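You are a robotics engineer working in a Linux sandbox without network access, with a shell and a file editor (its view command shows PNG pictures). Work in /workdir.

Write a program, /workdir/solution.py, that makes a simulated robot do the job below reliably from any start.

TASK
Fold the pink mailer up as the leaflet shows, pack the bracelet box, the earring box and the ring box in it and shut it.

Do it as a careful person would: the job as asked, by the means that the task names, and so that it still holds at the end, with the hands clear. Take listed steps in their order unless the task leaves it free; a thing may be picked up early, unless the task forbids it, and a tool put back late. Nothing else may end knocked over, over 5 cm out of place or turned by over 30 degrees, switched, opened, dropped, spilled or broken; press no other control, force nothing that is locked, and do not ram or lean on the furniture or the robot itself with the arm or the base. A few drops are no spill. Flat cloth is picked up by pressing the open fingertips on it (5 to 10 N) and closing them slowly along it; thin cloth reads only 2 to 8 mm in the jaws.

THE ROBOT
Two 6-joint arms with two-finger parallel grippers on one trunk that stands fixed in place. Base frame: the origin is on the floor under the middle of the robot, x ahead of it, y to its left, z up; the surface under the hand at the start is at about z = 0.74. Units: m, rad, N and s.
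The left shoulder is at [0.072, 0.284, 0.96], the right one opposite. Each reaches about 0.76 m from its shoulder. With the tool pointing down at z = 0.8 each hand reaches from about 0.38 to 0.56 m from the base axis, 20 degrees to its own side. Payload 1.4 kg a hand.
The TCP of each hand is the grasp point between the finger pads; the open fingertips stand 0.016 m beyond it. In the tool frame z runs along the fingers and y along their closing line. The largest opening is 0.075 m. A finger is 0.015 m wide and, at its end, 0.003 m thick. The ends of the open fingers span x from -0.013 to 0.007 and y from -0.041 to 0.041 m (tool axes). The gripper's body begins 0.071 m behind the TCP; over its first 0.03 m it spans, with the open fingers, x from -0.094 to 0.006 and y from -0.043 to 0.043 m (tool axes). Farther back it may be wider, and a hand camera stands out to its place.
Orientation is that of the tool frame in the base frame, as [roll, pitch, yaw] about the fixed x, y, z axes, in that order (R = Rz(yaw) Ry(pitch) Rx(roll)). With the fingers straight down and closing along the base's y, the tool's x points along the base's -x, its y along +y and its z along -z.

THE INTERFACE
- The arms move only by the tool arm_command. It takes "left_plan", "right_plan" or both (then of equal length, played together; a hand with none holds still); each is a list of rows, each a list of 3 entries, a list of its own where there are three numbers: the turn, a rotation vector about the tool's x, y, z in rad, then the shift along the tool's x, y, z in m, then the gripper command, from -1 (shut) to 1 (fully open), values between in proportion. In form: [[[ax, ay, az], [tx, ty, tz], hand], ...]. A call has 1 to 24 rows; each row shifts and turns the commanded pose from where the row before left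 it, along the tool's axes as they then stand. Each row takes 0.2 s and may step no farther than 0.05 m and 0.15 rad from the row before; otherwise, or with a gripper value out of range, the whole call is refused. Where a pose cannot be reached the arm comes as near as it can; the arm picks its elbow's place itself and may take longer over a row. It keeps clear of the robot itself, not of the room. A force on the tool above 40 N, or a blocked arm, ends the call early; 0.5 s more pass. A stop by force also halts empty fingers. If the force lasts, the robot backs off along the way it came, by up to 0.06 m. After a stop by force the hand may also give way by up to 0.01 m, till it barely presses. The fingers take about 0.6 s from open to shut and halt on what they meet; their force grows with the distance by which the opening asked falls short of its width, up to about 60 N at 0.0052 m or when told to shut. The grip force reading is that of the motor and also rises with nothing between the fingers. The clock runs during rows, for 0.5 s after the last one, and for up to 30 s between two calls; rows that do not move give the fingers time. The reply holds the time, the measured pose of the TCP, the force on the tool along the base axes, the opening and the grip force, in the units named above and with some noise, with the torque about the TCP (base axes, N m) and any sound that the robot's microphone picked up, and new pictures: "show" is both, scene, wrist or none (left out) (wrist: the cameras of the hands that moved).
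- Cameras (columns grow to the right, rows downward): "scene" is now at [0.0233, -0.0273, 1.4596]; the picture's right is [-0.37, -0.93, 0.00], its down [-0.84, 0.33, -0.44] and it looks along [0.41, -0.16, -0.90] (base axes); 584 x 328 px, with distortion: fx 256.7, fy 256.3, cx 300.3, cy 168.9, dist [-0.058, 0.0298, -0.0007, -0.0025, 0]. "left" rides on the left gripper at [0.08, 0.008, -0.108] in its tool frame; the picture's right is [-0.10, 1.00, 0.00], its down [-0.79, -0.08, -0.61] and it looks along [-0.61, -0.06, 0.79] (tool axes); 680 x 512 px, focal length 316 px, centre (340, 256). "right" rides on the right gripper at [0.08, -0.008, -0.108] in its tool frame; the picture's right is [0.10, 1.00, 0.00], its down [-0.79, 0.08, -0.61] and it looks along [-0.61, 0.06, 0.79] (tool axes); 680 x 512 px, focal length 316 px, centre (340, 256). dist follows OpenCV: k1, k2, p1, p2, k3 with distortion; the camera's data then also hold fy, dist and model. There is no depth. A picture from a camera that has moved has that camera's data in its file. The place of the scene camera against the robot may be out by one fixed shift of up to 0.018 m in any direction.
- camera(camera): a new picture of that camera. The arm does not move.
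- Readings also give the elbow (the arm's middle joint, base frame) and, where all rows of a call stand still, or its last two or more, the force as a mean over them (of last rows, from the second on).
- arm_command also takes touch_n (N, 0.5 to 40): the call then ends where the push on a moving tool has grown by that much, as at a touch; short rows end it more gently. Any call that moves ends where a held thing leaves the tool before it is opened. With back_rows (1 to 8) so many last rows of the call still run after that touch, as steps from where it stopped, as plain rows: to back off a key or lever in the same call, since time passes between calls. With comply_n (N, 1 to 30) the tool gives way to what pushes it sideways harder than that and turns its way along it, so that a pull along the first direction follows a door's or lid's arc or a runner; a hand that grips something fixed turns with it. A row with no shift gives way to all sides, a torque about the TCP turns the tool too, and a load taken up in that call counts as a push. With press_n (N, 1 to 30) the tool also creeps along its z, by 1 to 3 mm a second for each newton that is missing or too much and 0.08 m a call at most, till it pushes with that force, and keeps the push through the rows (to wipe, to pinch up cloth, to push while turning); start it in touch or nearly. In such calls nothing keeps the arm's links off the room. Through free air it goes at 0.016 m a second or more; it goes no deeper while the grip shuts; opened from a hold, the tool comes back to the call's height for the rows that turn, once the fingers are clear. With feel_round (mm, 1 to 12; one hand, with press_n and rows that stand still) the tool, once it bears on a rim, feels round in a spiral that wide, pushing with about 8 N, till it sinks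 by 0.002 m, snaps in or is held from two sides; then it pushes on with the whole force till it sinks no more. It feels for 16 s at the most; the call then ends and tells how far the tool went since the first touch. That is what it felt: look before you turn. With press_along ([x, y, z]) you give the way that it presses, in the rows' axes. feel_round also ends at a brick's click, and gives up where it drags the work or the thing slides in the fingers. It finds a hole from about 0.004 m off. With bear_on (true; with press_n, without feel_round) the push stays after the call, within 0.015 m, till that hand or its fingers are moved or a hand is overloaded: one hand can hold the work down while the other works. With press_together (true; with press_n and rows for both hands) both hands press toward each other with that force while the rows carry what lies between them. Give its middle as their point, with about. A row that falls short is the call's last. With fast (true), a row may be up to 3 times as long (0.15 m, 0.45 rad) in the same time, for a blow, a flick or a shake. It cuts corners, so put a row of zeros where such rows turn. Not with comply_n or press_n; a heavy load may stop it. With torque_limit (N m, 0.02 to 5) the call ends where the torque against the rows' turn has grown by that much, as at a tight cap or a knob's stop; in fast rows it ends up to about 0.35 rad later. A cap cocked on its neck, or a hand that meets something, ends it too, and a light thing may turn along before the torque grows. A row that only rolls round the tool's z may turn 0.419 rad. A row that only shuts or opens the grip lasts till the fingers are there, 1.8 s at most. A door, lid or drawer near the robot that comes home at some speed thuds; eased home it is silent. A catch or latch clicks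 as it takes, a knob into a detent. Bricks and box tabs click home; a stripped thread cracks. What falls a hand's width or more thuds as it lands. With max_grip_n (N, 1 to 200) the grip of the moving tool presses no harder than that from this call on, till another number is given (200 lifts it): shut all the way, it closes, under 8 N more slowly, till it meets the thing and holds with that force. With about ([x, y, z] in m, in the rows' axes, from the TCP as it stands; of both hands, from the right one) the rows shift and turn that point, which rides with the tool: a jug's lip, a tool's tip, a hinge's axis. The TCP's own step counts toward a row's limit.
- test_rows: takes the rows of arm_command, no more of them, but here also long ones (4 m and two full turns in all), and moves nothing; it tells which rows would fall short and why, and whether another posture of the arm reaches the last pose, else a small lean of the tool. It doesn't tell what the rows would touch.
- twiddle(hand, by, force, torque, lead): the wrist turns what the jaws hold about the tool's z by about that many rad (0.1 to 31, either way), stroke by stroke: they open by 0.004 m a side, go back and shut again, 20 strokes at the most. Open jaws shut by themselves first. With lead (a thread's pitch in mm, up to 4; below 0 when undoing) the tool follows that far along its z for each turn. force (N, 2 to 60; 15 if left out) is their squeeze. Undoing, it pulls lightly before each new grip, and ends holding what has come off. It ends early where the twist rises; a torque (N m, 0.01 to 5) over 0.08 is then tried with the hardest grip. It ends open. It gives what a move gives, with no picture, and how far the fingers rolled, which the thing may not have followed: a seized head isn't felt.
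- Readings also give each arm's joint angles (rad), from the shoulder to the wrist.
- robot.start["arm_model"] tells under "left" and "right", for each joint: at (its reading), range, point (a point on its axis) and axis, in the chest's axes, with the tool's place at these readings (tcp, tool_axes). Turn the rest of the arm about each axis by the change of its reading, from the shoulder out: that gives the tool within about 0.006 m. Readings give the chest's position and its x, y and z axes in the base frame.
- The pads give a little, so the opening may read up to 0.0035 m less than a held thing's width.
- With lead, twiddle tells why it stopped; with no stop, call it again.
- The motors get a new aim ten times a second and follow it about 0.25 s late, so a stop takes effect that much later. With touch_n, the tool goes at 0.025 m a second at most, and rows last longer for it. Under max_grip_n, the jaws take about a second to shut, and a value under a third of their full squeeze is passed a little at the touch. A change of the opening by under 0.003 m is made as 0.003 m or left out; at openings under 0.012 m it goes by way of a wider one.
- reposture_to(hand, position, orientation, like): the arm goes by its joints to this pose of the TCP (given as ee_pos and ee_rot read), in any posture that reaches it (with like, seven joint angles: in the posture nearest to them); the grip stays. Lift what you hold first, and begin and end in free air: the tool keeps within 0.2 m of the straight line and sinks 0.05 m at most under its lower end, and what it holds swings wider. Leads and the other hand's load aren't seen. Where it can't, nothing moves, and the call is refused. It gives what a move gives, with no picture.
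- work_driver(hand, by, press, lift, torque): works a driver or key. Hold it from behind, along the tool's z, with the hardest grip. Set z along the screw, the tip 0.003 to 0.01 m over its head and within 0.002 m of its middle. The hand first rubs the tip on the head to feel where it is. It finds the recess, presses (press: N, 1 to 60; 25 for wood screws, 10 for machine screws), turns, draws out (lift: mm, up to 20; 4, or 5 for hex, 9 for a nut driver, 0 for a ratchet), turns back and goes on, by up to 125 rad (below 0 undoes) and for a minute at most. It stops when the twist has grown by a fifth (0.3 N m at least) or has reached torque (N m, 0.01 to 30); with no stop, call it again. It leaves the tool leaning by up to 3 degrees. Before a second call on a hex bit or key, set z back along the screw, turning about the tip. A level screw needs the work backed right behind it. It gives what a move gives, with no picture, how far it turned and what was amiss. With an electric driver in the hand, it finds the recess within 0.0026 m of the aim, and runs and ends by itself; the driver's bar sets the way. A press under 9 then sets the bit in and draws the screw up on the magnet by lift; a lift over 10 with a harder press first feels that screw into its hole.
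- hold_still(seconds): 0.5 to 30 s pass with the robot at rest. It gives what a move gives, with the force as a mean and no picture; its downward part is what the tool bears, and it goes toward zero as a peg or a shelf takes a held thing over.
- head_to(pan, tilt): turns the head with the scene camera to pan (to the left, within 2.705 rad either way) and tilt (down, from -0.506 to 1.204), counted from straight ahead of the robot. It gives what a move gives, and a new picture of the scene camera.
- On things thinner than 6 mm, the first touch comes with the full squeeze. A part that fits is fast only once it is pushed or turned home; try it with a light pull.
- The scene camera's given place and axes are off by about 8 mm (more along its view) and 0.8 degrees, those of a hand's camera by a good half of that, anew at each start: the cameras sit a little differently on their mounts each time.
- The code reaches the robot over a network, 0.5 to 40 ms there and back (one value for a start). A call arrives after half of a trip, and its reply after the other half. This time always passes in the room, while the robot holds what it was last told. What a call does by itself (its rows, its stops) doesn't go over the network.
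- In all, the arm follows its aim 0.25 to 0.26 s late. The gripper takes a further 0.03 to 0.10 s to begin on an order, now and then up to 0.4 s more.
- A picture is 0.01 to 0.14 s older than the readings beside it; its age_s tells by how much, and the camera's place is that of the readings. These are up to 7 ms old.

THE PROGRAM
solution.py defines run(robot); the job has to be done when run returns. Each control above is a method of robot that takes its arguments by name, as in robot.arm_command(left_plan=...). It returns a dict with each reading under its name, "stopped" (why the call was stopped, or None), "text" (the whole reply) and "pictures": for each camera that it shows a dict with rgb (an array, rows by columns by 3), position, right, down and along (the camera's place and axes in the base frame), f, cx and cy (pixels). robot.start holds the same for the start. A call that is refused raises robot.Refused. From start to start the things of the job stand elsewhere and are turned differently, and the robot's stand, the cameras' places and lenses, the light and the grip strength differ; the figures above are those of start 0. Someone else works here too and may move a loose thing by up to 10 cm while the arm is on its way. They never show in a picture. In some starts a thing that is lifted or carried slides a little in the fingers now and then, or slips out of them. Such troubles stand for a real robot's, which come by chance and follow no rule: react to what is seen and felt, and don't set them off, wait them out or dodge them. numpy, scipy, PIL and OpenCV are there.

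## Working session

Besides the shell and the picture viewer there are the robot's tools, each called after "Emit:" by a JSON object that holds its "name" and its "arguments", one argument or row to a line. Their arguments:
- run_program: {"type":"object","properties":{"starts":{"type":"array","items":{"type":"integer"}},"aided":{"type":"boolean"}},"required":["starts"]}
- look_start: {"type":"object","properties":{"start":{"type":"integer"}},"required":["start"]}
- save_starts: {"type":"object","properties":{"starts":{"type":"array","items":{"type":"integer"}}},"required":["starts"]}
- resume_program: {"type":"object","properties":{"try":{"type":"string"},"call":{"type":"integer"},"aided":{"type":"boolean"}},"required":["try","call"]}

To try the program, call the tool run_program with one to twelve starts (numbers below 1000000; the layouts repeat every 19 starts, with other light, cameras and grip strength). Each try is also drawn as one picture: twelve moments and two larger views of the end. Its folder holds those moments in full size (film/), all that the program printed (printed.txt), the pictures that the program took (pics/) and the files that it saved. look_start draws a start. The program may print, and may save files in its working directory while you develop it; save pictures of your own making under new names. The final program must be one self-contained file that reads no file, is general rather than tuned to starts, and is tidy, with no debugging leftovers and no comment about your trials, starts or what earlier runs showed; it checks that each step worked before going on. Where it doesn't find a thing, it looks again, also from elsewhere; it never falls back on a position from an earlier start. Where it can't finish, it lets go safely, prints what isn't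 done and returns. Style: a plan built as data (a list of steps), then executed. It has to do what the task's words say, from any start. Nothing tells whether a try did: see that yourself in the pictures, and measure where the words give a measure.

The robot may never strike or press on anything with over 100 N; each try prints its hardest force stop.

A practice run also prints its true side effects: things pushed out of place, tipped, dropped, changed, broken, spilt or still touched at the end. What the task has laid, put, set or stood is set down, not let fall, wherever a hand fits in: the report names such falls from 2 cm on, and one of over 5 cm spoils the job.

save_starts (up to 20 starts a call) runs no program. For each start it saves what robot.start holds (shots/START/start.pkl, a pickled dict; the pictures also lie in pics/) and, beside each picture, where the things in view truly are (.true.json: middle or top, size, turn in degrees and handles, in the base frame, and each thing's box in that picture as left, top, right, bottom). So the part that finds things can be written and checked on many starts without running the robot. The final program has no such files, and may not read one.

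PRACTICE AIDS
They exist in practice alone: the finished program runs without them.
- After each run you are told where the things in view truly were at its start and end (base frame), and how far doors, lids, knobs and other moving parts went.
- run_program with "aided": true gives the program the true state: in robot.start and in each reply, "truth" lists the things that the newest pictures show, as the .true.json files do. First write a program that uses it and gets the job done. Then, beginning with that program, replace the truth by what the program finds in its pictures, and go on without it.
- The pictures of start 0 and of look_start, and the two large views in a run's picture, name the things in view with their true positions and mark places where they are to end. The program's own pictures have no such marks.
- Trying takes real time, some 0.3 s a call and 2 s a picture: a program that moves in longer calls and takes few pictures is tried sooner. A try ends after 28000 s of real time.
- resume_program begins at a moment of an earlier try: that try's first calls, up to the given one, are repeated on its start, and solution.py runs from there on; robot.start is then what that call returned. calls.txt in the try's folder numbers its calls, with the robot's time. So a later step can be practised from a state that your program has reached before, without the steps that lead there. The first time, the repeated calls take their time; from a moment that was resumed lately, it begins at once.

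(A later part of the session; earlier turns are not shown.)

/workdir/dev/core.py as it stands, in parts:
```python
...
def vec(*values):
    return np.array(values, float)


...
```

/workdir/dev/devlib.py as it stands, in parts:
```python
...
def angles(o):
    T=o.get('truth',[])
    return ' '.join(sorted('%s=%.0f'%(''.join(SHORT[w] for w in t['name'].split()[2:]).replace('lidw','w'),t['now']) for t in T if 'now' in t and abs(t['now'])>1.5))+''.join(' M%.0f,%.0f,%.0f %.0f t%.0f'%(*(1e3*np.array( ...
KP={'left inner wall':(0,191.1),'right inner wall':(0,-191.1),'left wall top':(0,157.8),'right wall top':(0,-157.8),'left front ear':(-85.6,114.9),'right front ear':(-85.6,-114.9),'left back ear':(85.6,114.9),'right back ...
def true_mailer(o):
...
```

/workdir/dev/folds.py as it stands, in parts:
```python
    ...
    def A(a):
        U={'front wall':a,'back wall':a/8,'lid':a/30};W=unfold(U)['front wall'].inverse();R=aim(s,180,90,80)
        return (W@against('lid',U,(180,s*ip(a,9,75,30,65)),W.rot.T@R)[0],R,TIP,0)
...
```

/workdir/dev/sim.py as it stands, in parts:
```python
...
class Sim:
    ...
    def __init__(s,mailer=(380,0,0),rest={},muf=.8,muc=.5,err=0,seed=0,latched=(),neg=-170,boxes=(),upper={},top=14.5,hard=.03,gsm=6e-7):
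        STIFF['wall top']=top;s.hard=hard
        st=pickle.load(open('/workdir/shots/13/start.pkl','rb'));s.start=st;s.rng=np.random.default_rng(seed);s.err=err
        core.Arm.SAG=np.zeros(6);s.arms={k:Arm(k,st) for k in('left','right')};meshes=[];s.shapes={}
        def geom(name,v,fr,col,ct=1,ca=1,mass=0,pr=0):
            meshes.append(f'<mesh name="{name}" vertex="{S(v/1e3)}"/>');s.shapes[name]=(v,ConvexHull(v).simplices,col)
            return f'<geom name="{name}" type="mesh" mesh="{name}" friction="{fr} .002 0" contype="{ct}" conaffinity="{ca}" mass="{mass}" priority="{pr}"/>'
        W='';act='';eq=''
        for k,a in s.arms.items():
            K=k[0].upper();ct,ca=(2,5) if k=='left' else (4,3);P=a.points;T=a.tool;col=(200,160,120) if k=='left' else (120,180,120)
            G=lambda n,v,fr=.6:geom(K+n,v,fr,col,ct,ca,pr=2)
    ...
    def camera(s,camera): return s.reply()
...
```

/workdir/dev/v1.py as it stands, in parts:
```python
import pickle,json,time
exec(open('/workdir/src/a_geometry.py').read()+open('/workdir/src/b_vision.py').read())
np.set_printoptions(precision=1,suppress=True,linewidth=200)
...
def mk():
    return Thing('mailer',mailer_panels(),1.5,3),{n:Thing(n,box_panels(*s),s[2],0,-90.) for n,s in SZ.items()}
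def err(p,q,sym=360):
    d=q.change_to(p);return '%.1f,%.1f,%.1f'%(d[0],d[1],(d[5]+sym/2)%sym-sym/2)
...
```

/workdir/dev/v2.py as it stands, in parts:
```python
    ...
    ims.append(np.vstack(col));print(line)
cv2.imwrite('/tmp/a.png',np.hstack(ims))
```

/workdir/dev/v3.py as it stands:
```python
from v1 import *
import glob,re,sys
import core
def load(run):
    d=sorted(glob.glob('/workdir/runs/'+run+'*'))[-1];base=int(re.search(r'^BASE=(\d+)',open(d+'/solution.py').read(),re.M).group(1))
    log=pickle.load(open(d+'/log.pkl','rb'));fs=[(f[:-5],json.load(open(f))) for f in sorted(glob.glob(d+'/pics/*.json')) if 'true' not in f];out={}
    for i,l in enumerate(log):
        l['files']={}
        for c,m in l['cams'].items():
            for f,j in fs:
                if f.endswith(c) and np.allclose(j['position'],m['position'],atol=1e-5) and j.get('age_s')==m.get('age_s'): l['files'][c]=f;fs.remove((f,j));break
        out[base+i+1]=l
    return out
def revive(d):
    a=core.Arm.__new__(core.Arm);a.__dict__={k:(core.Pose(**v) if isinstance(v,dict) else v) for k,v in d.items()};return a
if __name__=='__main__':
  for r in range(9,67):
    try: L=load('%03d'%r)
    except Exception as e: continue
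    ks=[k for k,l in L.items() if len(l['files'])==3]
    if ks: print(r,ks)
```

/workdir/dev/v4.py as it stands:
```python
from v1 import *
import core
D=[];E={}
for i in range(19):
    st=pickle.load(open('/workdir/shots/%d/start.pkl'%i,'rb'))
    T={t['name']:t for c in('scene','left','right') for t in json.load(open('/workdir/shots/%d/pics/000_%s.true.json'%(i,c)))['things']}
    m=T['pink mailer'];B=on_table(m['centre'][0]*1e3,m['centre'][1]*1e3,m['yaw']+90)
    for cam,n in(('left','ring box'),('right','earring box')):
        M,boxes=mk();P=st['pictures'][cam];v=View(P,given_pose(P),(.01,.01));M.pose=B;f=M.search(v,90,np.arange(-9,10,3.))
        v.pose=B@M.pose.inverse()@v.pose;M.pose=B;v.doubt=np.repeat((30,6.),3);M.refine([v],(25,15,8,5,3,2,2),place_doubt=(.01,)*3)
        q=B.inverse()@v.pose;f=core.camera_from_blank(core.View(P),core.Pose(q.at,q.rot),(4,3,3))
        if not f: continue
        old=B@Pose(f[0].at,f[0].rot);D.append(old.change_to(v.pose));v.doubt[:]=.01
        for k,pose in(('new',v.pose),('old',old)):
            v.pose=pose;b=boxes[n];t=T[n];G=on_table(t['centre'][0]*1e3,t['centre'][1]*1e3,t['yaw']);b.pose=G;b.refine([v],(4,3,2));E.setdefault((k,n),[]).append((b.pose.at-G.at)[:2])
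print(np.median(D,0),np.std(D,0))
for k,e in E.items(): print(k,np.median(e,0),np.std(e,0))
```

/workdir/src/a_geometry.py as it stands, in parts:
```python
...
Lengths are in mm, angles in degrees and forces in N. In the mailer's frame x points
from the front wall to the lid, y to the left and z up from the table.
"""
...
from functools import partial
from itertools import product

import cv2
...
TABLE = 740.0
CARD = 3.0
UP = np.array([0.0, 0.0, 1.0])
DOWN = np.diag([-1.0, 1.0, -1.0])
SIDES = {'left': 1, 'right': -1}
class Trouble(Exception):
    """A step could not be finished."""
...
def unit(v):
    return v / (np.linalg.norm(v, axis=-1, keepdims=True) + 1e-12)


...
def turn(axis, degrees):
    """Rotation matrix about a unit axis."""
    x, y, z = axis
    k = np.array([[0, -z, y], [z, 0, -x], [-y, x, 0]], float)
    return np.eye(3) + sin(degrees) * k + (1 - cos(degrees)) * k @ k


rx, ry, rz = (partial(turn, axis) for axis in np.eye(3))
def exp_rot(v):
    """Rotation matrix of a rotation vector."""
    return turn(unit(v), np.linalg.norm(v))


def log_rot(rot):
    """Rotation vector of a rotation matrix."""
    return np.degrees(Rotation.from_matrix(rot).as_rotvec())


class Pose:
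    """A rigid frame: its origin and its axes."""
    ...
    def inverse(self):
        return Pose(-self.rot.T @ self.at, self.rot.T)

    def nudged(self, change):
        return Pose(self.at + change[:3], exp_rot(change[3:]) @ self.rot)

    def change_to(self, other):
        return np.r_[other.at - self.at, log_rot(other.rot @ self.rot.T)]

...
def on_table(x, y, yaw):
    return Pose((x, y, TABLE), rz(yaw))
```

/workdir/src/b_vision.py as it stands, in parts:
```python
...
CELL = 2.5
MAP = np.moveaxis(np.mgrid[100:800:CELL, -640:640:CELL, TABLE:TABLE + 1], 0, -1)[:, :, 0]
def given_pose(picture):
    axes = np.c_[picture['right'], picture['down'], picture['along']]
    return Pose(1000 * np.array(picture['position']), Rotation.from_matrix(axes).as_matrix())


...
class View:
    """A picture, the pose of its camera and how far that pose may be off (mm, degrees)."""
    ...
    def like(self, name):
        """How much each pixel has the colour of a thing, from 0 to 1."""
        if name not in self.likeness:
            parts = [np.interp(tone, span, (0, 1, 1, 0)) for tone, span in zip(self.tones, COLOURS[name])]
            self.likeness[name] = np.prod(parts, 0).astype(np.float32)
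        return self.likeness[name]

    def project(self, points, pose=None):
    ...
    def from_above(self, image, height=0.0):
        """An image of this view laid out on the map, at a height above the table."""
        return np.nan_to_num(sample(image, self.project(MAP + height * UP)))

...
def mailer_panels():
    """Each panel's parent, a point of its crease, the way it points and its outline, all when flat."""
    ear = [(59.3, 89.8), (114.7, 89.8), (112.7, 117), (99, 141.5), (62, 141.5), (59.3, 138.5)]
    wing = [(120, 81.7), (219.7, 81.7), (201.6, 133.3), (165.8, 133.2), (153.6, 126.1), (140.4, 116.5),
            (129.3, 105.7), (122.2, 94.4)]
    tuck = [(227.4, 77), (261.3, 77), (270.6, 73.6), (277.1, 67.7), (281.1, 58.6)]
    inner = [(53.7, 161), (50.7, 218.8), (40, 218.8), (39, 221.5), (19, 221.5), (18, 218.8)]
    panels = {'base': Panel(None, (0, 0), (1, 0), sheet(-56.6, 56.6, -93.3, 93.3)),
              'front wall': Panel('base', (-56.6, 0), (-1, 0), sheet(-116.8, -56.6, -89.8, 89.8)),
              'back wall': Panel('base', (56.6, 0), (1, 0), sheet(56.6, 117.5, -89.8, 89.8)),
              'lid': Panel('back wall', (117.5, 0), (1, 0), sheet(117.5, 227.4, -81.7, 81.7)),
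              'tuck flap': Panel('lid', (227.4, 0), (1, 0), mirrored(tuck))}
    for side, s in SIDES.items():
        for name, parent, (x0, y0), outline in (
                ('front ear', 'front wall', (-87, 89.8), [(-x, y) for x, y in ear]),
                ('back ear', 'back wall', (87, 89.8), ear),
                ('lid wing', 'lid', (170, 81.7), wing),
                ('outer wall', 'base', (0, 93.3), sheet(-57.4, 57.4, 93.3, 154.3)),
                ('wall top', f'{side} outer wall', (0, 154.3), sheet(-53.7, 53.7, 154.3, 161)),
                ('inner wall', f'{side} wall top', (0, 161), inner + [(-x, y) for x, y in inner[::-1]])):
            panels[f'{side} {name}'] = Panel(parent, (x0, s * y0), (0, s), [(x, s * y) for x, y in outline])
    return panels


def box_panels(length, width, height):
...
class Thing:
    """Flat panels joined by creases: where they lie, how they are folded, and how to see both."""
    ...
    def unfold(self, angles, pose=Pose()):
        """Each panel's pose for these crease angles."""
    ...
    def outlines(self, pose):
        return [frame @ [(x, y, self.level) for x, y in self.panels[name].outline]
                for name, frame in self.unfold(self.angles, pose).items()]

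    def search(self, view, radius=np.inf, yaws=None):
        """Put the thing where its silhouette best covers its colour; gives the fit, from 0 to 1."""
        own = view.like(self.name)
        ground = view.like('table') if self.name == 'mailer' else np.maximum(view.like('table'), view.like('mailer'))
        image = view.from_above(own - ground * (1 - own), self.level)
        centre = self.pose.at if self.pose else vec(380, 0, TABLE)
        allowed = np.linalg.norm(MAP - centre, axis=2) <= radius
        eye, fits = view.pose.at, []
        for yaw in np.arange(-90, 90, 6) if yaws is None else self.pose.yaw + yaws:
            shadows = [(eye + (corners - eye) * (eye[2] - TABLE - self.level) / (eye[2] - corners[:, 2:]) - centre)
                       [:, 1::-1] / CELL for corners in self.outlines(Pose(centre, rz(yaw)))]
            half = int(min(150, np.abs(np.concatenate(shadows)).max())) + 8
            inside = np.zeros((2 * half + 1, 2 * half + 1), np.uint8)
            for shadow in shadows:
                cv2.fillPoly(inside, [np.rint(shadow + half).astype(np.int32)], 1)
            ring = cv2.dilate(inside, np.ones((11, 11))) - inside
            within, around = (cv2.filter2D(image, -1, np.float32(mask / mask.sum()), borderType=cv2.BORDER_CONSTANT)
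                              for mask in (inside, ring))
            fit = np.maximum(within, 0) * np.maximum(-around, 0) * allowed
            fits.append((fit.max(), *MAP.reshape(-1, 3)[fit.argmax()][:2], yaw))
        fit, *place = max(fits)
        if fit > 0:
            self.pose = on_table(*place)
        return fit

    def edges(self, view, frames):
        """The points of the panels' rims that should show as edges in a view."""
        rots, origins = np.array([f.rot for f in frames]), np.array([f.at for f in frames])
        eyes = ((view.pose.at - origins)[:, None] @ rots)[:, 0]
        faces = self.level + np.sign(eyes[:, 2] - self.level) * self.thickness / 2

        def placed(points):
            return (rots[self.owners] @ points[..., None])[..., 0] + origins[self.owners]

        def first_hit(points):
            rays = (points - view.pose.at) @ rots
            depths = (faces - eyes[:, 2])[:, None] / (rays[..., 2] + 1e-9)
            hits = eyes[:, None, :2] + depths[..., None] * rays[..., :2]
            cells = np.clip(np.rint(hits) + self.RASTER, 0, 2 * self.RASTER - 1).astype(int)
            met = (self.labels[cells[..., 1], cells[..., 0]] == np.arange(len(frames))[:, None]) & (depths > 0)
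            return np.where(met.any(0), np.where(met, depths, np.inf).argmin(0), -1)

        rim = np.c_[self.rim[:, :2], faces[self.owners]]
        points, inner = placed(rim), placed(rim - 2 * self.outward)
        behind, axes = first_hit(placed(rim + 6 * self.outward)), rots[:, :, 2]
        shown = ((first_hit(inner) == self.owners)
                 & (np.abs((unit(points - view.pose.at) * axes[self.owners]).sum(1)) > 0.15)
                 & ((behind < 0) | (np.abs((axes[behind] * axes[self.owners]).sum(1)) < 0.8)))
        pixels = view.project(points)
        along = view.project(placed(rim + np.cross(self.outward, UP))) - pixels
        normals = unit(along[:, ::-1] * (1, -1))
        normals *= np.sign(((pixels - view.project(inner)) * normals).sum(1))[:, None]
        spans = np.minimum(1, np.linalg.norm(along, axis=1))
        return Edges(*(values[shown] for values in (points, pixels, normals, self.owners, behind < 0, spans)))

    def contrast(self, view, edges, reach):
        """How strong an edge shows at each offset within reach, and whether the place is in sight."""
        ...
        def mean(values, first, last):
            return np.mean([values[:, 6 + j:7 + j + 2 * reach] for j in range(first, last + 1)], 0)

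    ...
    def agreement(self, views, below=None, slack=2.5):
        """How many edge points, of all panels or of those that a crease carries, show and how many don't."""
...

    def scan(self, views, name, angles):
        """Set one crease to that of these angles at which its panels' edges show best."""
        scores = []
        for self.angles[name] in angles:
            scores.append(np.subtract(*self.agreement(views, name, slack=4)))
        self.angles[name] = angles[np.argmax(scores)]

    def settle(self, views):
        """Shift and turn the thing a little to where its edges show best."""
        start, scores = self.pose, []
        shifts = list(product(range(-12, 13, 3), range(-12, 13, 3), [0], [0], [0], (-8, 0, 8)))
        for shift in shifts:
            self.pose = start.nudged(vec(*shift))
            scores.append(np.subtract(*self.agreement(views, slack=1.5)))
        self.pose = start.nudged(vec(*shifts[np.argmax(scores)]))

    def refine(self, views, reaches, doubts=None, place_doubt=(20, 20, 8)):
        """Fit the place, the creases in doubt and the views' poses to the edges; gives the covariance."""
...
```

```bash
cd /workdir/dev; sed -i 's/;D.append(old.change_to(v.pose));/;D.append(old.change_to(v.pose));(np.abs(D[-1]).max()>1.5) and print(i,cam,D[-1],M.agreement([v]),given_pose(P).change_to(v.pose));/' v4.py; python3 v4.py | head -5
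cat > v5.py <<'E'
from v3 import *
def truth_pose(T):
    d={t['name']:t for t in T}
    m=d['pink mailer'];A=[0];B=[complex(*m['centre'][:2])*1e3]
    for k,v in {'left outer wall':93.3j,'right outer wall':-93.3j,'front wall':-56.6,'back wall':56.6}.items():
        if 'pink mailer '+k in d: A.append(v);B.append(complex(*d['pink mailer '+k]['pivot'][:2])*1e3)
    a=np.array(A,complex);b=np.array(B);r=((b-b.mean())*(a-a.mean()).conj()).sum()+2e4*np.exp(1j*np.radians(m['yaw']+90));r/=abs(r);c=b.mean()-r*a.mean()
    return on_table(c.real,c.imag,np.degrees(np.angle(r)))
def pic(f):
    d=json.load(open(f+'.json'));d['rgb']=cv2.imread(f+'.png')[...,::-1].copy();return d
st=pickle.load(open('/workdir/shots/13/start.pkl','rb'));P=st['pictures']['scene'];M,_=mk();M.pose=truth_pose(json.load(open('/workdir/shots/13/pics/000_scene.true.json'))['things'])
v=View(P,given_pose(P),(20,1.5));M.refine([v],(30,20,10,5,3,3),place_doubt=(.01,)*3);FIX=given_pose(P).inverse()@v.pose
def views(l):
    out=[]
    for c,f in l['files'].items():
        p=pic(f)
        if c=='scene': out.append(View(p,given_pose(p)@FIX,(1,.1)))
        else:
            a=revive(l['state'][0][c=='right']);q=a.camera(a.pose);out.append(View(p,Pose(q.at,q.rot),(1.5,.3)))
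        out[-1].rgb=p['rgb']
    return out
def draw(M,V):
    ims=[]
    for v in V:
        im=v.rgb[...,::-1].copy();k=1
        e=M.edges(v,list(M.unfold(M.angles,M.pose).values()));px=e.pixels
        if im.shape[0]<400: im=cv2.resize(im[80:250,190:430],None,fx=2,fy=2,interpolation=cv2.INTER_CUBIC);px=(px-(189.5,79.5))*2
        ok=M.contrast(v,e,2)[0].max(1)>.5
        for p,o,k in zip(px,e.open,ok): cv2.circle(im,tuple(np.clip(p,-99,999).astype(int)),1,((0,255,0) if o else (255,255,0)) if k else (255,0,0),-1)
        ims.append(cv2.resize(im if im.shape[0]<400 else im[::-1,::-1],(452,340)))
    return np.hstack(ims)
if __name__=='__main__':
  ims=[]
  for r,k in((43,250),(58,286),(61,296),(62,335),(63,342),(66,342)):
    L=load('%03d'%r);l=L[k];V=views(l);M,_=mk();G=truth_pose(l['truth']);A={}
    for j in sorted(L):
        if j<=k: A.update({t['name'][12:]:t['now'] for t in L[j].get('truth',[]) if 'now' in t and L[j]['cams']})
    now={t['name'][12:]:t['now'] for t in l['truth'] if 'now' in t};rng=np.random.default_rng(r);t0=time.time()
    M.angles.update({n:a+rng.normal()*4 for n,a in A.items()});M.pose=G.nudged(vec(20,-25,0,0,0,6));f=M.search(V[[i for i,c in enumerate(l['files']) if c=='scene'][0]],150,np.arange(-20,21,5.))
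    M.refine(V,(14,10,7,5,3,2),{n:5 for n in M.angles});s,mi=M.agreement(V)
    print(r,k,'%.2f'%f,err(M.pose,G),'ag %.2f'%(s/(s+mi)),' '.join('%s %.0f%+.0f'%(''.join(w[0] for w in n.split()),a,M.angles[n]-a) for n,a in now.items()),'%.1fs'%(time.time()-t0));ims.append(draw(M,V))
  cv2.imwrite('/tmp/a.png',np.vstack(ims[:4]))
E
python3 v5.py
```

```text
11 left [ -0.9  46.8 -13.5  -4.9  -0.8  -2.8] (np.float64(37.42454568642809), np.float64(189.56984790854676)) [ 57.2  88.2 -10.3  -0.4   0.4  -2.8]
[-0.1  0.   0.1 -0.  -0.  -0. ] [0.3 7.5 2.2 0.8 0.1 0.5]
('new', 'ring box') [-1.1 -1.8] [1.6 0.8]
('old', 'ring box') [-1.  -1.8] [1.5 1.1]
('new', 'earring box') [-0.1  2.6] [1.3 0.6]
43 250 0.38 0.4,0.7,0.1 ag 0.84 riw 46-0 liw 19+2 rwt 4-1 lfe 88+0 lwt 0-3 lbe 73+2 rlw 19-0 low 0+0 rbe 73-3 row 57+1 llw 0+0 0.4s
58 286 0.52 -0.4,-0.4,-0.0 ag 0.89 riw -3-1 liw 65+4 lwt 16-3 rwt 60+1 rlw 14-0 low 50-1 lfe 85-0 llw -1-0 row 21+1 rfe 69+2 rbe 66+2 0.5s
61 296 0.59 1.5,0.2,-0.1 ag 0.94 rlw 14-0 llw -1-1 lwt 80-9 rwt 83-14 low 90-1 row 90-1 liw 99+1 riw 96+4 lbe 90-2 rbe 90+2 l -17+2 0.4s
62 335 0.62 1.6,2.4,0.3 ag 0.83 rlw 42-0 llw 42-2 rwt 82-7 row 90+0 riw 98-7 l -16+1 tf 100+1 lbe 90-5 lwt 80+0 liw 99+0 bw 91-2 0.3s
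63 342 0.60 1.6,1.4,-0.1 ag 0.92 llw 63+0 l -5+0 tf 100+4 lwt 80+2 liw 99-1 low 90+1 bw 91+1 rlw 63+1 fw 90-8 rwt 81-8 riw 98+10 0.3sTraceback (most recent call last):
  File "/workdir/dev/v5.py", line 35, in <module>
    L=load('%03d'%r);l=L[k];V=views(l);M,_=mk();G=truth_pose(l['truth']);A={}
                                                  ~~~~~~~~~~^^^^^^^^^^^^
  File "/workdir/dev/v5.py", line 4, in truth_pose
    m=d['pink mailer'];A=[0];B=[complex(*m['centre'][:2])*1e3]
      ~^^^^^^^^^^^^^^^
KeyError: 'pink mailer'
```

View /tmp/a.png

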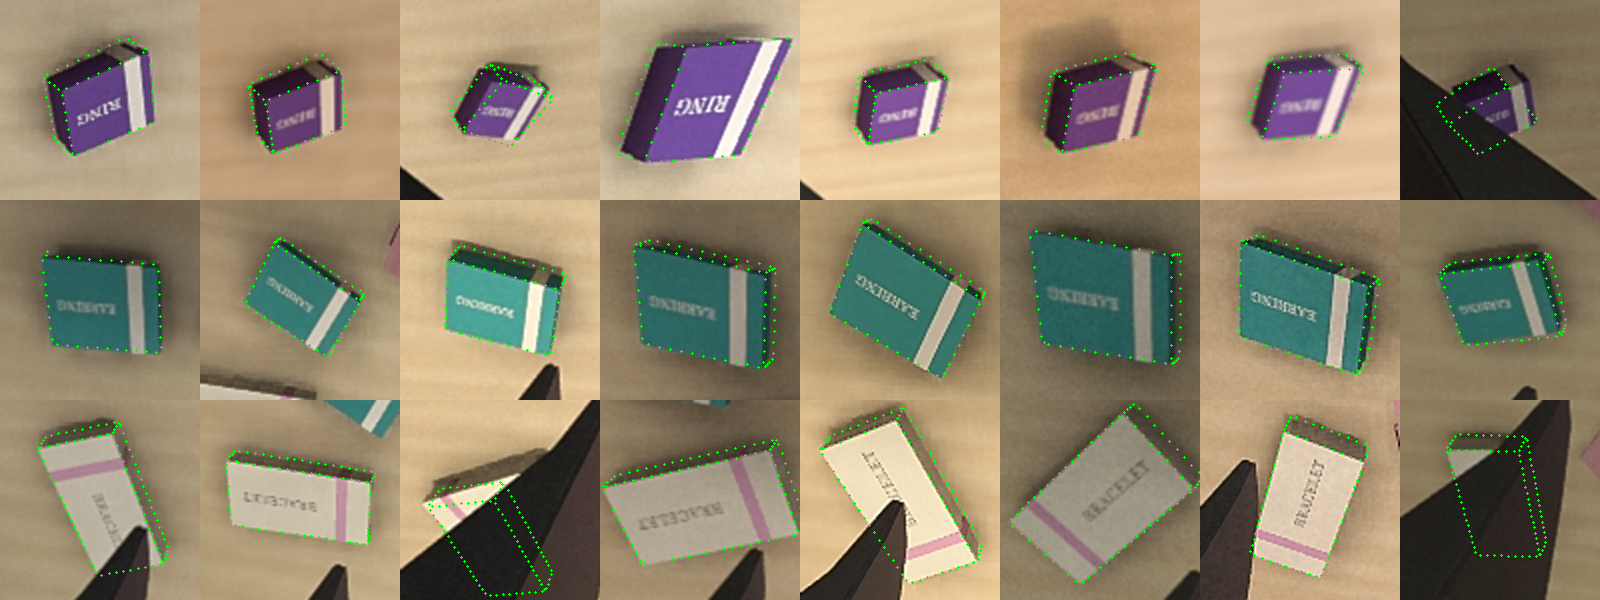

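```bash
cd /workdir/src; python3 - <<'E'
s=open('b_vision.py').read()
s=s.replace('''        own = view.like(self.name)
        ground = view.like('table') if self.name == 'mailer' else np.maximum(view.like('table'), view.like('mailer'))
''','''        own, small = view.like(self.name), self.name != 'mailer'
        ground = np.maximum(view.like('table'), small * view.like('mailer'))
''').replace("fit = np.maximum(within, 0) * np.maximum(-around, 0) * allowed","fit = np.maximum(within, 0) * np.maximum(-around if small else 1 - around / 4, 0) * allowed")
open('b_vision.py','w').write(s)
E
cd ../dev; python3 v4.py | head -3; python3 v1.py | cut -c1-40; sed -i 's/,(66,342)):/):/' v5.py; python3 v5.py >/dev/null
```

```text
[-0.1  0.   0.1 -0.  -0.   0. ] [0.3 0.3 0.3 0.  0.  0. ]
('new', 'ring box') [-1.1 -1.8] [1.6 0.8]
('old', 'ring box') [-1.  -1.8] [1.6 1.1]
0 M 0.97 -7.4,4.8,-0.9 ag 0.83 | b 0.20 
1 M 0.99 -5.6,-10.0,0.5 ag 0.91 | b 0.46
2 M 0.89 -0.2,0.3,0.2 ag 0.93 | b 0.17 2
3 M 0.77 4.4,-5.8,-0.0 ag 0.89 | b 0.23 
4 M 0.71 10.3,9.1,-0.5 ag 0.87 | b 0.02 
5 M 1.00 7.7,11.1,-0.5 ag 0.93 | b 0.52 
6 M 1.06 9.0,2.4,0.4 ag 0.94 | b 0.41 4.
7 M 1.13 3.6,-3.2,0.2 ag 0.93 | b 0.47 5
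8 M 0.94 -3.2,-11.8,0.0 ag 0.83 | b 0.45
9 M 1.03 -15.7,-18.6,0.0 ag 0.95 | b 0.3
10 M 0.84 4.7,17.3,0.1 ag 0.91 | b 0.11 
11 M 0.80 9.0,-0.5,-0.8 ag 0.93 | b 0.30
12 M 0.76 -11.9,11.6,-0.1 ag 0.96 | b 0.
13 M 1.03 -7.4,-21.8,0.7 ag 0.90 | b 0.5
14 M 0.83 -2.8,1.4,-0.3 ag 0.93 | b 0.45
15 M 1.02 4.8,-10.7,-0.6 ag 0.91 | b 0.2
16 M 0.79 3.2,4.5,-0.3 ag 0.94 | b 0.51 
17 M 1.09 -3.4,-8.1,-0.7 ag 0.94 | b 0.5
18 M 0.90 10.2,17.4,0.5 ag 0.89 | b 0.20
```

View /tmp/a.png

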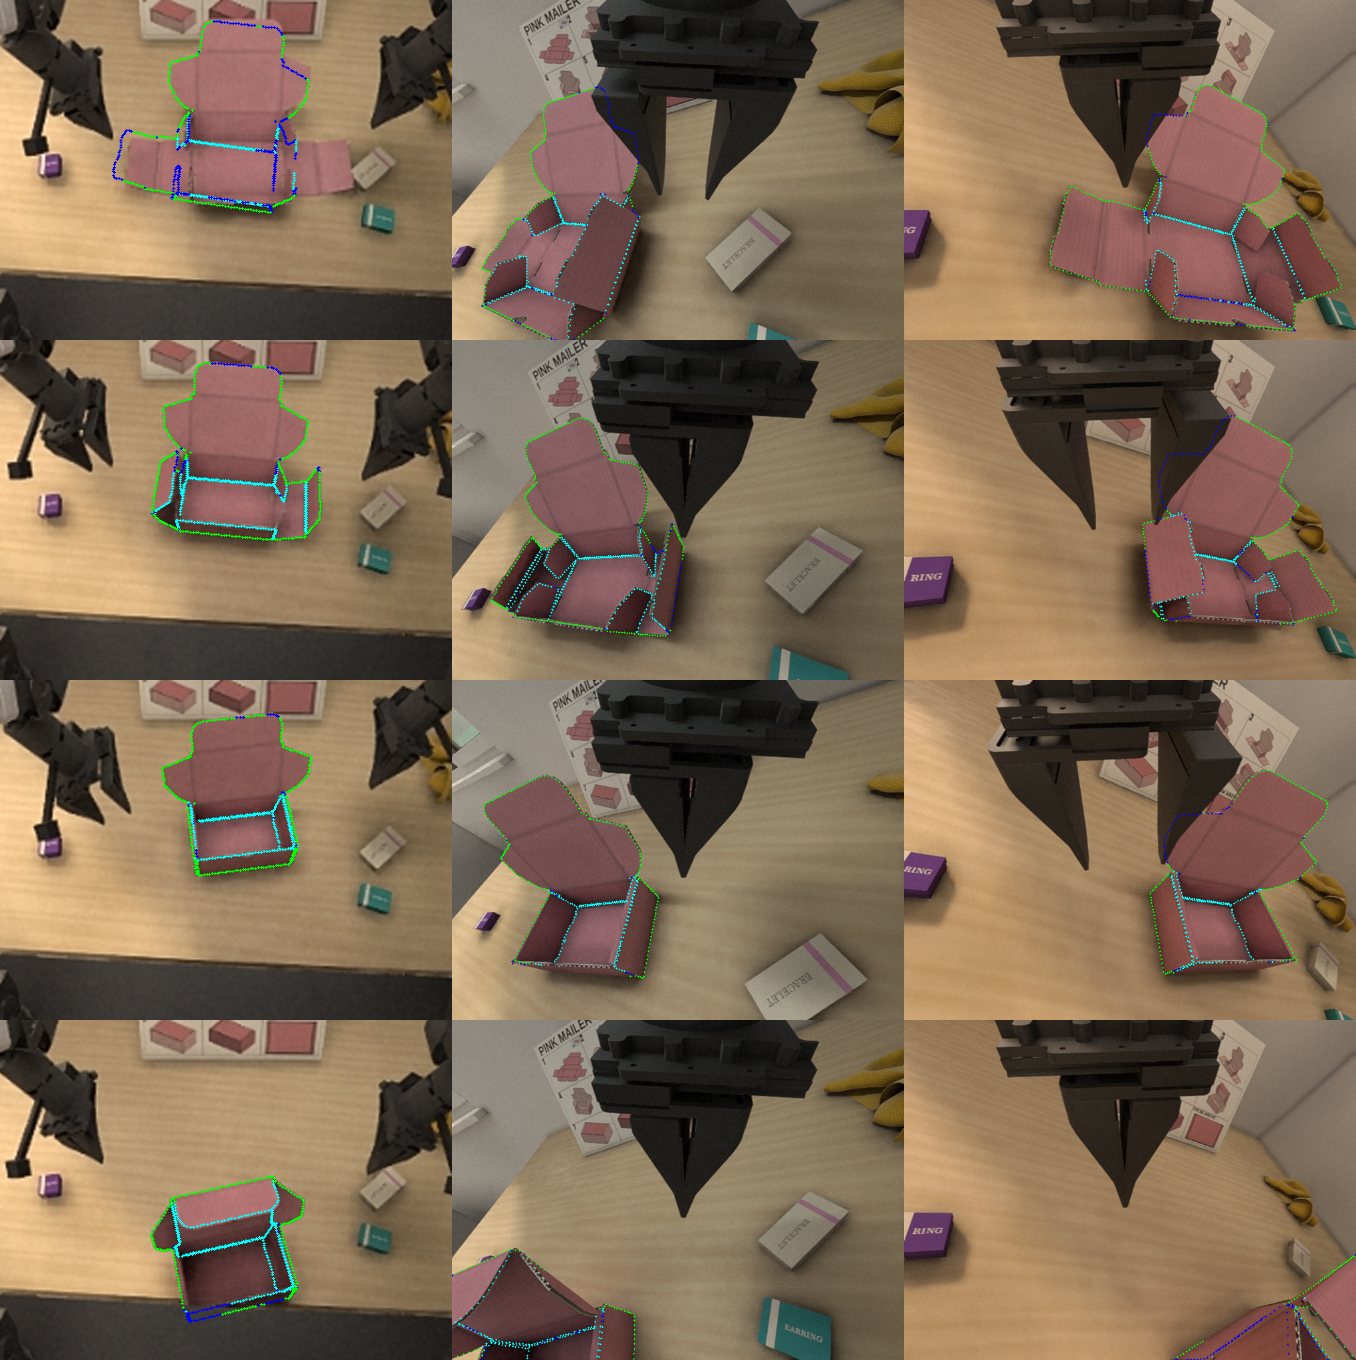

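```bash
cd /workdir/dev; python3 - <<'E'
import pickle,glob,re,collections
C=collections.Counter();X=collections.Counter()
STD=('time_s','_ee_','_wrist_force','_torque','_width','_grip_force','_joint angles','_elbow','chest','head pan','joints allow','mean force')
for f in glob.glob('/workdir/runs/*/log.pkl'):
    try: L=pickle.load(open(f,'rb'))
    except Exception as e: continue
    for o in L:
        if not isinstance(o,dict) or 'text' not in o: continue
        if o.get('stopped'): C[re.sub(r'[-\d.]+','#',o['stopped'])[:200]]+=1
        for l in o['text'].split('\n'):
            if not any(s in l.split(':')[0] for s in STD): X[re.sub(r'[-\d.]+','#',l)[:170]+(' [S]' if o.get('stopped') else '')]+=1
for k,v in C.most_common(): print(v,k)
print()
for k,v in X.most_common(24): print(v,k)
print(L[-1].keys())
E
```

```text
17 stopped in row # (right hand): the force on the tool passed its limit at # N (the readings are from after the stop); the commanded pose is now the measured one
7 stopped in row # (right hand): the held thing left the tool; the commanded pose is now the measured one
6 stopped in row # (left hand): the force on the tool passed its limit at # N (the readings are from after the stop); the commanded pose is now the measured one
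1 stopped in row # (left hand): the force on the tool changed by as much as was asked; the commanded pose now lies on the row's line, as far along as the tool got
1 stopped in row # (left hand): the held thing left the tool; the commanded pose is now the measured one

299 left_still pressing with: #
221 stops so far: #, the hardest at # N
176 taken
86 right_still pressing with: #
23 stops so far: #, the hardest at # N [S]
17 stopped in row # (right hand): the force on the tool passed its limit at # N (the readings are from after the stop); the commanded pose is now the measured one [S]
8 the left forearm leant on something, up to # N
8 right hand out of reach, approached as far as the arm can: row # (row #: the arm would meet the other arm; short by # m and # rad)
7 stopped in row # (right hand): the held thing left the tool; the commanded pose is now the measured one [S]
6 stopped in row # (left hand): the force on the tool passed its limit at # N (the readings are from after the stop); the commanded pose is now the measured one [S]
3 left_still pressing with: # [S]
3 right hand out of reach, approached as far as the arm can: row # (row #: the arm would meet the robot's body; short by # m and # rad)
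3 heard: click, click
2 left hand out of reach, approached as far as the arm can: row # (row #: the arm would meet the robot's body; short by # m and # rad)
2 right hand out of reach, approached as far as the arm can: row # (row #: the arm can't take that pose from this posture; short by # m and # rad)
1 stopped in row # (left hand): the force on the tool changed by as much as was asked; the commanded pose now lies on the row's line, as far along as the tool got [S]
1 right_still pressing with: # [S]
1 stopped in row # (left hand): the held thing left the tool; the commanded pose is now the measured one [S]
1 right hand out of reach, approached as far as the arm can: row # (row #: joint # at its end (# is at the shoulder); short by # m and # rad)
dict_keys(['stopped', 'text', 'taken', 'truth', 'cams', 'state'])
```

```bash
cd /workdir/src; cat > c_rig.py <<'E'
# ---------------------------------------------------------------- the arms

TIP = vec(0, 0, 16)
PALM = vec(6, 0, -62)
WIDE = 75.0
WAIT = None
BASE = on_table(0, 0, 0)

# A point of the tool (tip) is to be at a place, with these tool axes, this opening and this push.
# None for the place, the axes or the opening keeps what is.
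Spot = namedtuple('Spot', 'at rot tip opening push', defaults=(None, None, TIP, 0.0, (0, 0, 0)))
Sight = namedtuple('Sight', 'view read joints width covariance tips')


def finger(side, opening):
    """The end of one finger in the tool frame."""
    return vec(0, side * opening / 2, 16)


def fingertips(width):
    """The corners of the two fingertips that the hand's camera sees, in the tool frame."""
    return np.array([(6.1, side * (width / 2 + 1.65), 15.5) for side in (1, -1)])


def attitude(rot):
    """Tool axes as a lean (about x and y) from pointing down, and a heading."""
    axis = np.cross(-UP, rot[:, 2])
    lean = unit(axis) * np.degrees(np.arctan2(np.linalg.norm(axis), -rot[2, 2]))
    x, y, _ = exp_rot(-lean) @ rot[:, 0]
    return vec(*lean[:2], np.degrees(np.arctan2(-y, -x)))


def from_attitude(values):
    return exp_rot(vec(*values[:2], 0)) @ rz(values[2]) @ DOWN


class Arm:
    """One arm: its kinematics, the errors of its readings, and what it was last told."""

    JOINTS = [0, 1, 3, 4, 5, 6]
    MASSES = vec(0, 1.2, 1.0, 0.45, 0.4, 0.7)
    SAG = vec(0, 0.04, 0.11, 0.53, 0.25, -0.6)
    STIFFNESS = vec(100, 250, 100, 20, 17, 10)
    SPREAD = vec(0.8, 0.7, 0.4, 4, 4, 4, 25, 25, 10, 4, 4, 5, 0.4, 0.4, 0.3)

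    def __init__(self, side, start):
        model = start['arm_model'][side]
        chest = Pose(1000 * np.array(start['chest position']), np.array(start['chest axes'], float).T)
        self.side, self.sign = side, SIDES[side]
        self.zero = np.degrees(model['at'])[self.JOINTS]
        self.limits = np.degrees(model['range'])[self.JOINTS]
        self.points = chest @ (1000 * np.array(model['point'])[self.JOINTS])
        self.axes = unit(np.array(model['axis'])[self.JOINTS] @ chest.rot.T)
        tool_axes = Rotation.from_matrix(np.array(model['tool_axes']).T).as_matrix()
        self.tool = chest @ Pose(1000 * np.array(model['tcp']), tool_axes)
        self.errors = np.zeros(15)  # of six joints, the base's place, and the camera's mount
        self.take(start)
        self.told, self.opening, self.aim, self.adrift = self.read, WIDE, None, False
        self.mount = self.read.inverse() @ given_pose(start['pictures'][side])

    def take(self, reply):
        rot = Rotation.from_euler('xyz', reply[self.side + '_ee_rot']).as_matrix()
        self.read = Pose(1000 * np.array(reply[self.side + '_ee_pos']), rot)
        self.joints = np.degrees(reply[self.side + '_joint angles'])[self.JOINTS]
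        self.width = 1000 * reply[self.side + '_width']
        self.force = np.array(reply[self.side + '_wrist_force'])

    def hand(self, camera, toward, tilt):
        """Tool axes with the camera to one quarter, leaning toward another (90: outward, 180: to the robot)."""
        return turn(rz(self.sign * toward)[:, 1], tilt) @ rz(self.sign * camera - 180) @ DOWN

    def chain(self, joints):
        """The tool's pose by the book, with each joint's point and axis."""
        frame, points, axes = Pose(), [], []
        for point, axis, angle in zip(self.points, self.axes, joints - self.zero):
            points.append(frame @ point)
            axes.append(frame.rot @ axis)
            rot = turn(axis, angle)
            frame = frame @ Pose(point - rot @ point, rot)
        return frame @ self.tool, np.array(points), np.array(axes)

    def corrected(self, read, joints, errors=None):
        """Where the tool truly is when it reads so."""
        errors = self.errors if errors is None else errors
        book, points, axes = self.chain(joints)
        centres = np.r_[(points[:4] + points[1:5]) / 2, [points[5], book @ (-40, 0, -100)]]
        weights = np.cumsum(self.MASSES[::-1])[::-1]
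        moments = np.cumsum((self.MASSES[:, None] * centres)[::-1], 0)[::-1] - weights[:, None] * points
        torques = -9.81e-3 * (moments[:, 1] * axes[:, 0] - moments[:, 0] * axes[:, 1])
        bent = self.chain(joints + errors[:6] + self.SAG * torques)[0]
        return Pose(read.at + bent.at - book.at + errors[6:9], bent.rot @ book.rot.T @ read.rot)

    @property
    def pose(self):
        return self.corrected(self.read, self.joints)

    @property
    def camera(self):
        return self.pose @ self.mount.nudged(self.errors[9:])

    def solve(self, goal, joints):
        """Joint readings that truly put the tool at goal, and the distance left."""
        for _ in range(40):
            book, points, axes = self.chain(joints)
            gap = self.corrected(book, joints).change_to(goal) * (1, 1, 1, 3, 3, 3)
            if np.linalg.norm(gap) < 0.05:
                break
            slope = np.r_[np.radians(np.cross(axes, book.at - points)).T, 3 * axes.T]
            step = slope.T @ np.linalg.solve(slope @ slope.T + 0.01 * np.eye(6), gap)
            joints = np.clip(joints + step * min(1, 20 / np.abs(step).max()), *self.limits.T)
        return joints, np.linalg.norm(gap)

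    def comfort(self, spot, frame):
        """How far the joints stay from their ends and the hand from the robot's body at a spot."""
        rot = frame.rot @ spot.rot
        goal = Pose(frame @ spot.at - rot @ spot.tip, rot)
        joints, gap = self.solve(goal, self.joints)
        corners = goal @ [(109, 0, -118), (6, 47, -62), (6, -47, -62), (-94, 47, -62), (-94, -47, -62)]
        room = np.maximum(corners[:, 0] - (156, 184, 184, 184, 184), corners[:, 2] - (866, 890, 890, 890, 890))
        return min(*(joints - self.limits[:, 0]), *(self.limits[:, 1] - joints), *room) - gap

    def levers(self, joints, point):
        """How a point on the tool moves with each joint, in m per rad."""
        _, points, axes = self.chain(joints)
        return np.cross(axes, (point - points) / 1000)

    def calibrate(self, sights):
        """Fit the errors of the readings to where the camera was seen to be, and where it saw the fingertips."""
        def misfit(errors):
            gaps, mount = [errors / self.SPREAD], self.mount.nudged(errors[9:])
            for sight in sights:
                gap = sight.view.pose.change_to(self.corrected(sight.read, sight.joints, errors) @ mount)
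                noise = np.linalg.cholesky(sight.covariance + np.diag(np.repeat((0.8, 0.03), 3)))
                gaps.append(np.linalg.solve(noise, gap))
                gaps.append(1.5 * (sight.view.project(fingertips(sight.width), mount) - sight.tips).ravel())
            return np.concatenate(gaps)

        self.errors = least_squares(misfit, self.errors, loss='soft_l1', f_scale=2.0, x_scale=self.SPREAD,
                                    max_nfev=20).x
        self.aim = None


# ---------------------------------------------------------------- the robot and what it knows

BOXES = {'bracelet box': (90, 45, 18), 'earring box': (55, 40, 18), 'ring box': (40, 40, 20)}
VANTAGES = ((250, 380, 220), (300, 130, 210), (360, 300, 200))
SURELY_THERE = {'mailer': 0.45, 'bracelet box': 0.25, 'earring box': 0.2, 'ring box': 0.2}


class Rig:
    """Moves the hands, takes pictures, and keeps track of the mailer and the boxes."""

    def __init__(self, robot):
        self.robot = robot
        self.left, self.right = self.arms = [Arm(side, robot.start) for side in SIDES]
        self.mailer = Thing('mailer', mailer_panels(), CARD / 2, CARD)
        self.boxes = {name: Thing(name, box_panels(*size), size[2], 0, -90.0) for name, size in BOXES.items()}
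        self.scene_mount = Pose()
        self.bare_table = None
        self.table_front = None
        self.loose = set()  # the creases that may have changed
        self.attempt = 0

    def other(self, arm):
        return self.right if arm is self.left else self.left

    def call(self, name, **arguments):
        try:
            reply = getattr(self.robot, name)(**arguments)
        except self.robot.Refused as reason:
            raise Trouble(f'a move was refused: {reason}')
        for arm in self.arms:
            arm.take(reply)
        return reply

    # ------------------------------------------------------------ moving

    def interpolate(self, ways, frame, step, twist):
        """Rows of (pose to command, opening) for each arm's way of spots, and where each arm then aims."""
        rows = {arm: [(arm.told, arm.opening)] for arm in ways}
        aims = {arm: arm.aim or (arm.corrected(arm.told, arm.joints), np.zeros(3)) for arm in ways}
        joints = {arm: arm.joints for arm in ways}
        for spots in zip_longest(*ways.values()):
            legs, count = {}, 1
            for arm, spot in zip(ways, spots):
                if spot is not WAIT:
                    pose, push = aims[arm]
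                    first = np.r_[pose @ spot.tip, attitude(pose.rot), push]
                    last = np.r_[first[:3] if spot.at is None else frame @ spot.at,
                                 first[3:6] if spot.rot is None else attitude(frame.rot @ spot.rot),
                                 frame.rot @ spot.push]
                    far, angle, force = np.linalg.norm((last - first).reshape(3, 3), axis=1)
                    far += np.radians(angle) * np.linalg.norm(spot.tip)
                    count = max(count, int(np.ceil(max(far / step, angle / twist, force / 6) - 1e-3)))
                    legs[arm] = spot, np.linspace(first, last, 2)
            for arm in ways:
                if arm not in legs:
                    rows[arm] += rows[arm][-1:] * count
                    continue
                spot, ends = legs[arm]
                opening = rows[arm][-1][1] if spot.opening is None else spot.opening
                for point, lean, push in np.linspace(*ends, count + 1)[1:].reshape(-1, 3, 3):
                    rot = from_attitude(lean)
                    aims[arm] = Pose(point - rot @ spot.tip, rot), push
                    joints[arm], gap = arm.solve(aims[arm][0], joints[arm])
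                    if gap > 25:
                        raise Trouble(f'the {arm.side} hand cannot reach')
                    give = np.degrees(arm.levers(joints[arm], point) @ push / arm.STIFFNESS)
                    rows[arm].append((arm.chain(joints[arm] + give)[0], opening))
        return within_limits(rows), aims

    def move(self, ways, frame=None, step=30, twist=7, show=None, carrying=False, **options):
        """Take the hands along their ways, which are given in the mailer's frame unless another is named."""
        rows, aims = self.interpolate(ways, frame or self.mailer.pose, step, twist)
        done, count = 0, len(rows[next(iter(ways))])
        for _ in range(50):
            arguments = dict(options, show=show) if show and done + 24 >= count else dict(options)
            for arm in ways:
                arguments[arm.side + '_plan'] = plan = []
                poses = [(arm.told, None)] + rows[arm][done:done + 24]
                for (before, _), (pose, opening) in zip(poses, poses[1:]):
                    change = before.inverse() @ pose
                    plan.append([np.radians(log_rot(change.rot)).tolist(), (change.at / 1000).tolist(),
                                 float(np.clip(2 * opening / WIDE - 1, -1, 1))])
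            reply = self.call('arm_command', **arguments)
            for arm in ways:
                arm.told, arm.opening = rows[arm][min(done + 24, count) - 1]
            stop = reply['stopped'] or ('out of reach' in reply['text'] and 'a hand fell short of its way')
            if stop:
                for arm in self.arms if reply['stopped'] else ways:
                    arm.told, arm.aim, arm.adrift = arm.read, None, True
                flap_left = re.search(r'in row (\d+).*held thing left', stop)
                if carrying or not flap_left:
                    raise Trouble(stop)
                done = min(count - 1, done + int(flap_left.group(1)) - 1)
                rows = {arm: rows[arm][done:] for arm in ways}
                rows = within_limits({arm: [(arm.told, arm.opening)] + rows[arm] for arm in ways})
                done, count = 0, len(rows[next(iter(ways))])
            elif done + 24 < count:
                done += 24
            else:
                for arm in ways:
                    arm.aim = aims[arm]
                return reply
        raise Trouble('a move kept stopping')

    def go(self, arm, *way, **options):
        return self.move({arm: way}, **options)

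    def dwell(self):
        """Give a crease time to set."""
        self.call('hold_still', seconds=9)

    def resync(self, arm):
        """After a stop or a press the commanded pose isn't known exactly: set it anew."""
        arm.told, arm.aim, arm.adrift = arm.read, None, False
        self.call('reposture_to', hand=arm.side, position=(arm.told.at / 1000).tolist(),
                  orientation=Rotation.from_matrix(arm.told.rot).as_euler('xyz').tolist(),
                  like=np.insert(np.radians(arm.joints), 2, 0).tolist())

    def bear(self, arm, force, rows):
        """Press down from touch, and keep pressing while the other hand works."""
        levers = arm.levers(arm.joints, arm.pose @ TIP)
        way = unit(unit(levers.T @ (levers @ -UP / arm.STIFFNESS)) - UP)
        arm.adrift = True
        self.go(arm, *[WAIT] * rows, press_n=float(-force * way[2]), press_along=(arm.told.rot.T @ way).tolist(),
                bear_on=True)

    def let_go(self):
        """Release whatever the hands hold and draw them back."""
        for arm in self.arms * 2:
            tip, back = arm.pose @ TIP, -arm.pose.rot[:, 2]
            opening = min(WIDE, arm.width + 14) if arm.width > 1.5 else 0
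            try:
                if arm.adrift or tip[2] < TABLE + 110 or abs(back[2]) < 0.5:
                    self.go(arm, Spot(opening=opening), WAIT, Spot(tip + 70 * back + 8 * UP, opening=opening),
                            frame=Pose(), step=15, max_grip_n=200)
                    self.resync(arm)
            except Trouble as trouble:
                print(f'While letting go: {trouble}')

    def stand_by(self, *arms, show=None):
        """Bring hands to their places beside the mailer, from where their cameras see it."""
        x, y, _ = self.mailer.pose.at
        frame = on_table(np.clip(x, 320, 420), np.clip(y, -60, 60), np.clip(self.mailer.pose.yaw, -12, 12))
        reply = self.move({arm: [Spot((-10, arm.sign * 200, 130), opening=None),
                                 Spot((-10, arm.sign * 215, 150), arm.hand(180, 90, 25)), WAIT] for arm in arms},
                          frame, step=40, show=show)
        for arm in arms:
            if arm.adrift:
                self.resync(arm)
        return reply

    # ------------------------------------------------------------ looking

    def views(self, reply):
        """The reply's pictures as views, the scene camera's first."""
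        pictures, views = reply['pictures'], []
        if 'scene' in pictures:
            views.append(View(pictures['scene'], given_pose(pictures['scene']) @ self.scene_mount, (1.0, 0.1)))
        for arm in self.arms:
            if arm.side in pictures:
                pose = arm.camera @ (arm.read @ arm.mount).inverse() @ given_pose(pictures[arm.side])
                views.append(View(pictures[arm.side], pose, (1.5, 0.3)))
        return views

    def look_from(self, x, y, z):
        ways = {arm: [Spot((x, arm.sign * y, z), DOWN, opening=WIDE), WAIT] for arm in self.arms}
        return self.views(self.move(ways, BASE, step=40, show='both'))

    def find(self, thing):
        """Search the whole table for a thing, from one place after another."""
        for vantage in VANTAGES * 2:
            for view in self.look_from(*vantage):
                if thing.search(view, SURELY_THERE[thing.name]):
                    return view
        raise Trouble(f'the {thing.name} is not to be seen')

    def survey(self, expected=None):
        """See where the mailer and the boxes are and how the creases stand; some were just worked on."""
        self.loose |= set(expected or ())
        for again in (False, True, True):
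            if again:
                self.find(self.mailer)
            views = self.views(self.stand_by(*self.arms, show='both'))
            if self.track(views, expected or {}):
                for box in self.boxes.values():
                    if box.pose and box.search(views[0], SURELY_THERE[box.name], 130):
                        box.refine(views[:1], (8, 4, 3))
                return views
        raise Trouble('the mailer cannot be made out')

    def track(self, views, expected):
        """Fit the mailer to the views, taking it to be folded as expected, as before, or anyhow."""
        mailer, fits = self.mailer, []
        start, before, cameras = mailer.pose, mailer.angles, [view.pose for view in views]
        doubts = {name: 8 if name in expected else 3 for name in mailer.angles if name in self.loose}
        for guess, unsure in ((expected, expected), ({}, expected), (expected, doubts)):
            mailer.pose, mailer.angles = start, {**before, **guess}
            for view, pose in zip(views, cameras):
                view.pose = pose
            mailer.search(views[0], 0, 160, np.arange(-30, 31, 5))
            mailer.refine(views, (14, 10, 7), doubts)
            for name in unsure:
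                mailer.scan(views, name)
            mailer.refine(views, (7, 5, 3, 2), doubts)
            shown, missing = mailer.agreement(views)
            fits.append((shown - missing, shown / (shown + missing + 20), mailer.pose, mailer.angles))
            _, share, pose, angles = max(fits, key=lambda fit: fit[0])
            if share > 0.75 and (len(fits) > 1 or not expected):
                break
        mailer.pose, mailer.angles = pose, angles
        return share > 0.6


def within_limits(rows):
    """Each arm's rows after its first, with more put in wherever one would step too far."""
    result = {arm: [] for arm in rows}
    for index in range(1, len(next(iter(rows.values())))):
        changes = {arm: way[index - 1][0].change_to(way[index][0]) for arm, way in rows.items()}
        sizes = np.linalg.norm(np.reshape(list(changes.values()), (-1, 2, 3)), axis=2)
        parts = max(1, int(np.ceil((sizes / (49, 8.5)).max())))
        for arm, way in rows.items():
            result[arm] += [(way[index - 1][0].nudged(changes[arm] * part / parts), way[index][1])
                            for part in range(1, parts + 1)]
    return result


E
python3 - <<'E'
s=open('a_geometry.py').read()
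s=s.replace("from itertools import product\n","from itertools import product, zip_longest\n")
open('a_geometry.py','w').write(s)
s=open('b_vision.py').read()
a=s.index("    def search(self");b=s.index("    def edges(self")
s=s[:a]+'''    def search(self, view, least, radius=900, yaws=None):
        """Put the thing where its silhouette best covers its colour, if it fits better than least there."""
        own, small = view.like(self.name), self.name != 'mailer'
        ground = np.maximum(view.like('table'), small * view.like('mailer'))
        centre, eye, fits = self.pose.at if self.pose else vec(380, 0, TABLE), view.pose.at, []
        half = 36 if small else 150
        window = tuple(slice(max(0, int(middle - radius / CELL) - half), int(middle + radius / CELL) + half)
                       for middle in (centre - MAP[0, 0])[:2] / CELL)
        image, places = view.from_above(own - ground * (1 - own), self.level)[window], MAP[window]
        allowed = (np.linalg.norm(places - centre, axis=2) <= radius) & (places[..., 0] < 640)
        for yaw in np.arange(-90, 90, 6) if yaws is None else self.pose.yaw + yaws:
            inside = np.zeros((2 * half + 1, 2 * half + 1), np.uint8)
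            for corners in self.outlines(Pose(centre, rz(yaw))):
                shadow = eye + (corners - eye) * (eye[2] - TABLE - self.level) / (eye[2] - corners[:, 2:])
                cv2.fillPoly(inside, [np.rint((shadow - centre)[:, 1::-1] / CELL + half).astype(np.int32)], 1)
            ring = cv2.dilate(inside, np.ones((11, 11))) - inside
            within, around = (cv2.filter2D(image, -1, np.float32(mask / (mask.sum() + 1)),
                                           borderType=cv2.BORDER_CONSTANT) for mask in (inside, ring))
            fit = np.maximum(within, 0) * np.maximum(-around if small else 1 - around / 4, 0) * allowed
            fits.append((fit.max(), *places.reshape(-1, 3)[fit.argmax()][:2], yaw))
        fit, *place = max(fits)
        if fit > least:
            self.pose = on_table(*place)
        return fit > least

'''+s[b:]
a=s.index("    def scan(self");b=s.index("    def settle(self")
s=s[:a]+'''    def scan(self, views, name):
        """Set one crease to the angle at which the edges of the panels that it carries show best."""
        guess, scores = self.angles[name], []
        angles = [guess, *range(-24, 125, 4)]
        for self.angles[name] in angles:
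            scores.append(np.subtract(*self.agreement(views, name, slack=4)) - 0.03 * abs(self.angles[name] - guess))
        self.angles[name] = angles[np.argmax(scores)]

'''+s[b:]
open('b_vision.py','w').write(s)
E
```

```text
(no output)
```

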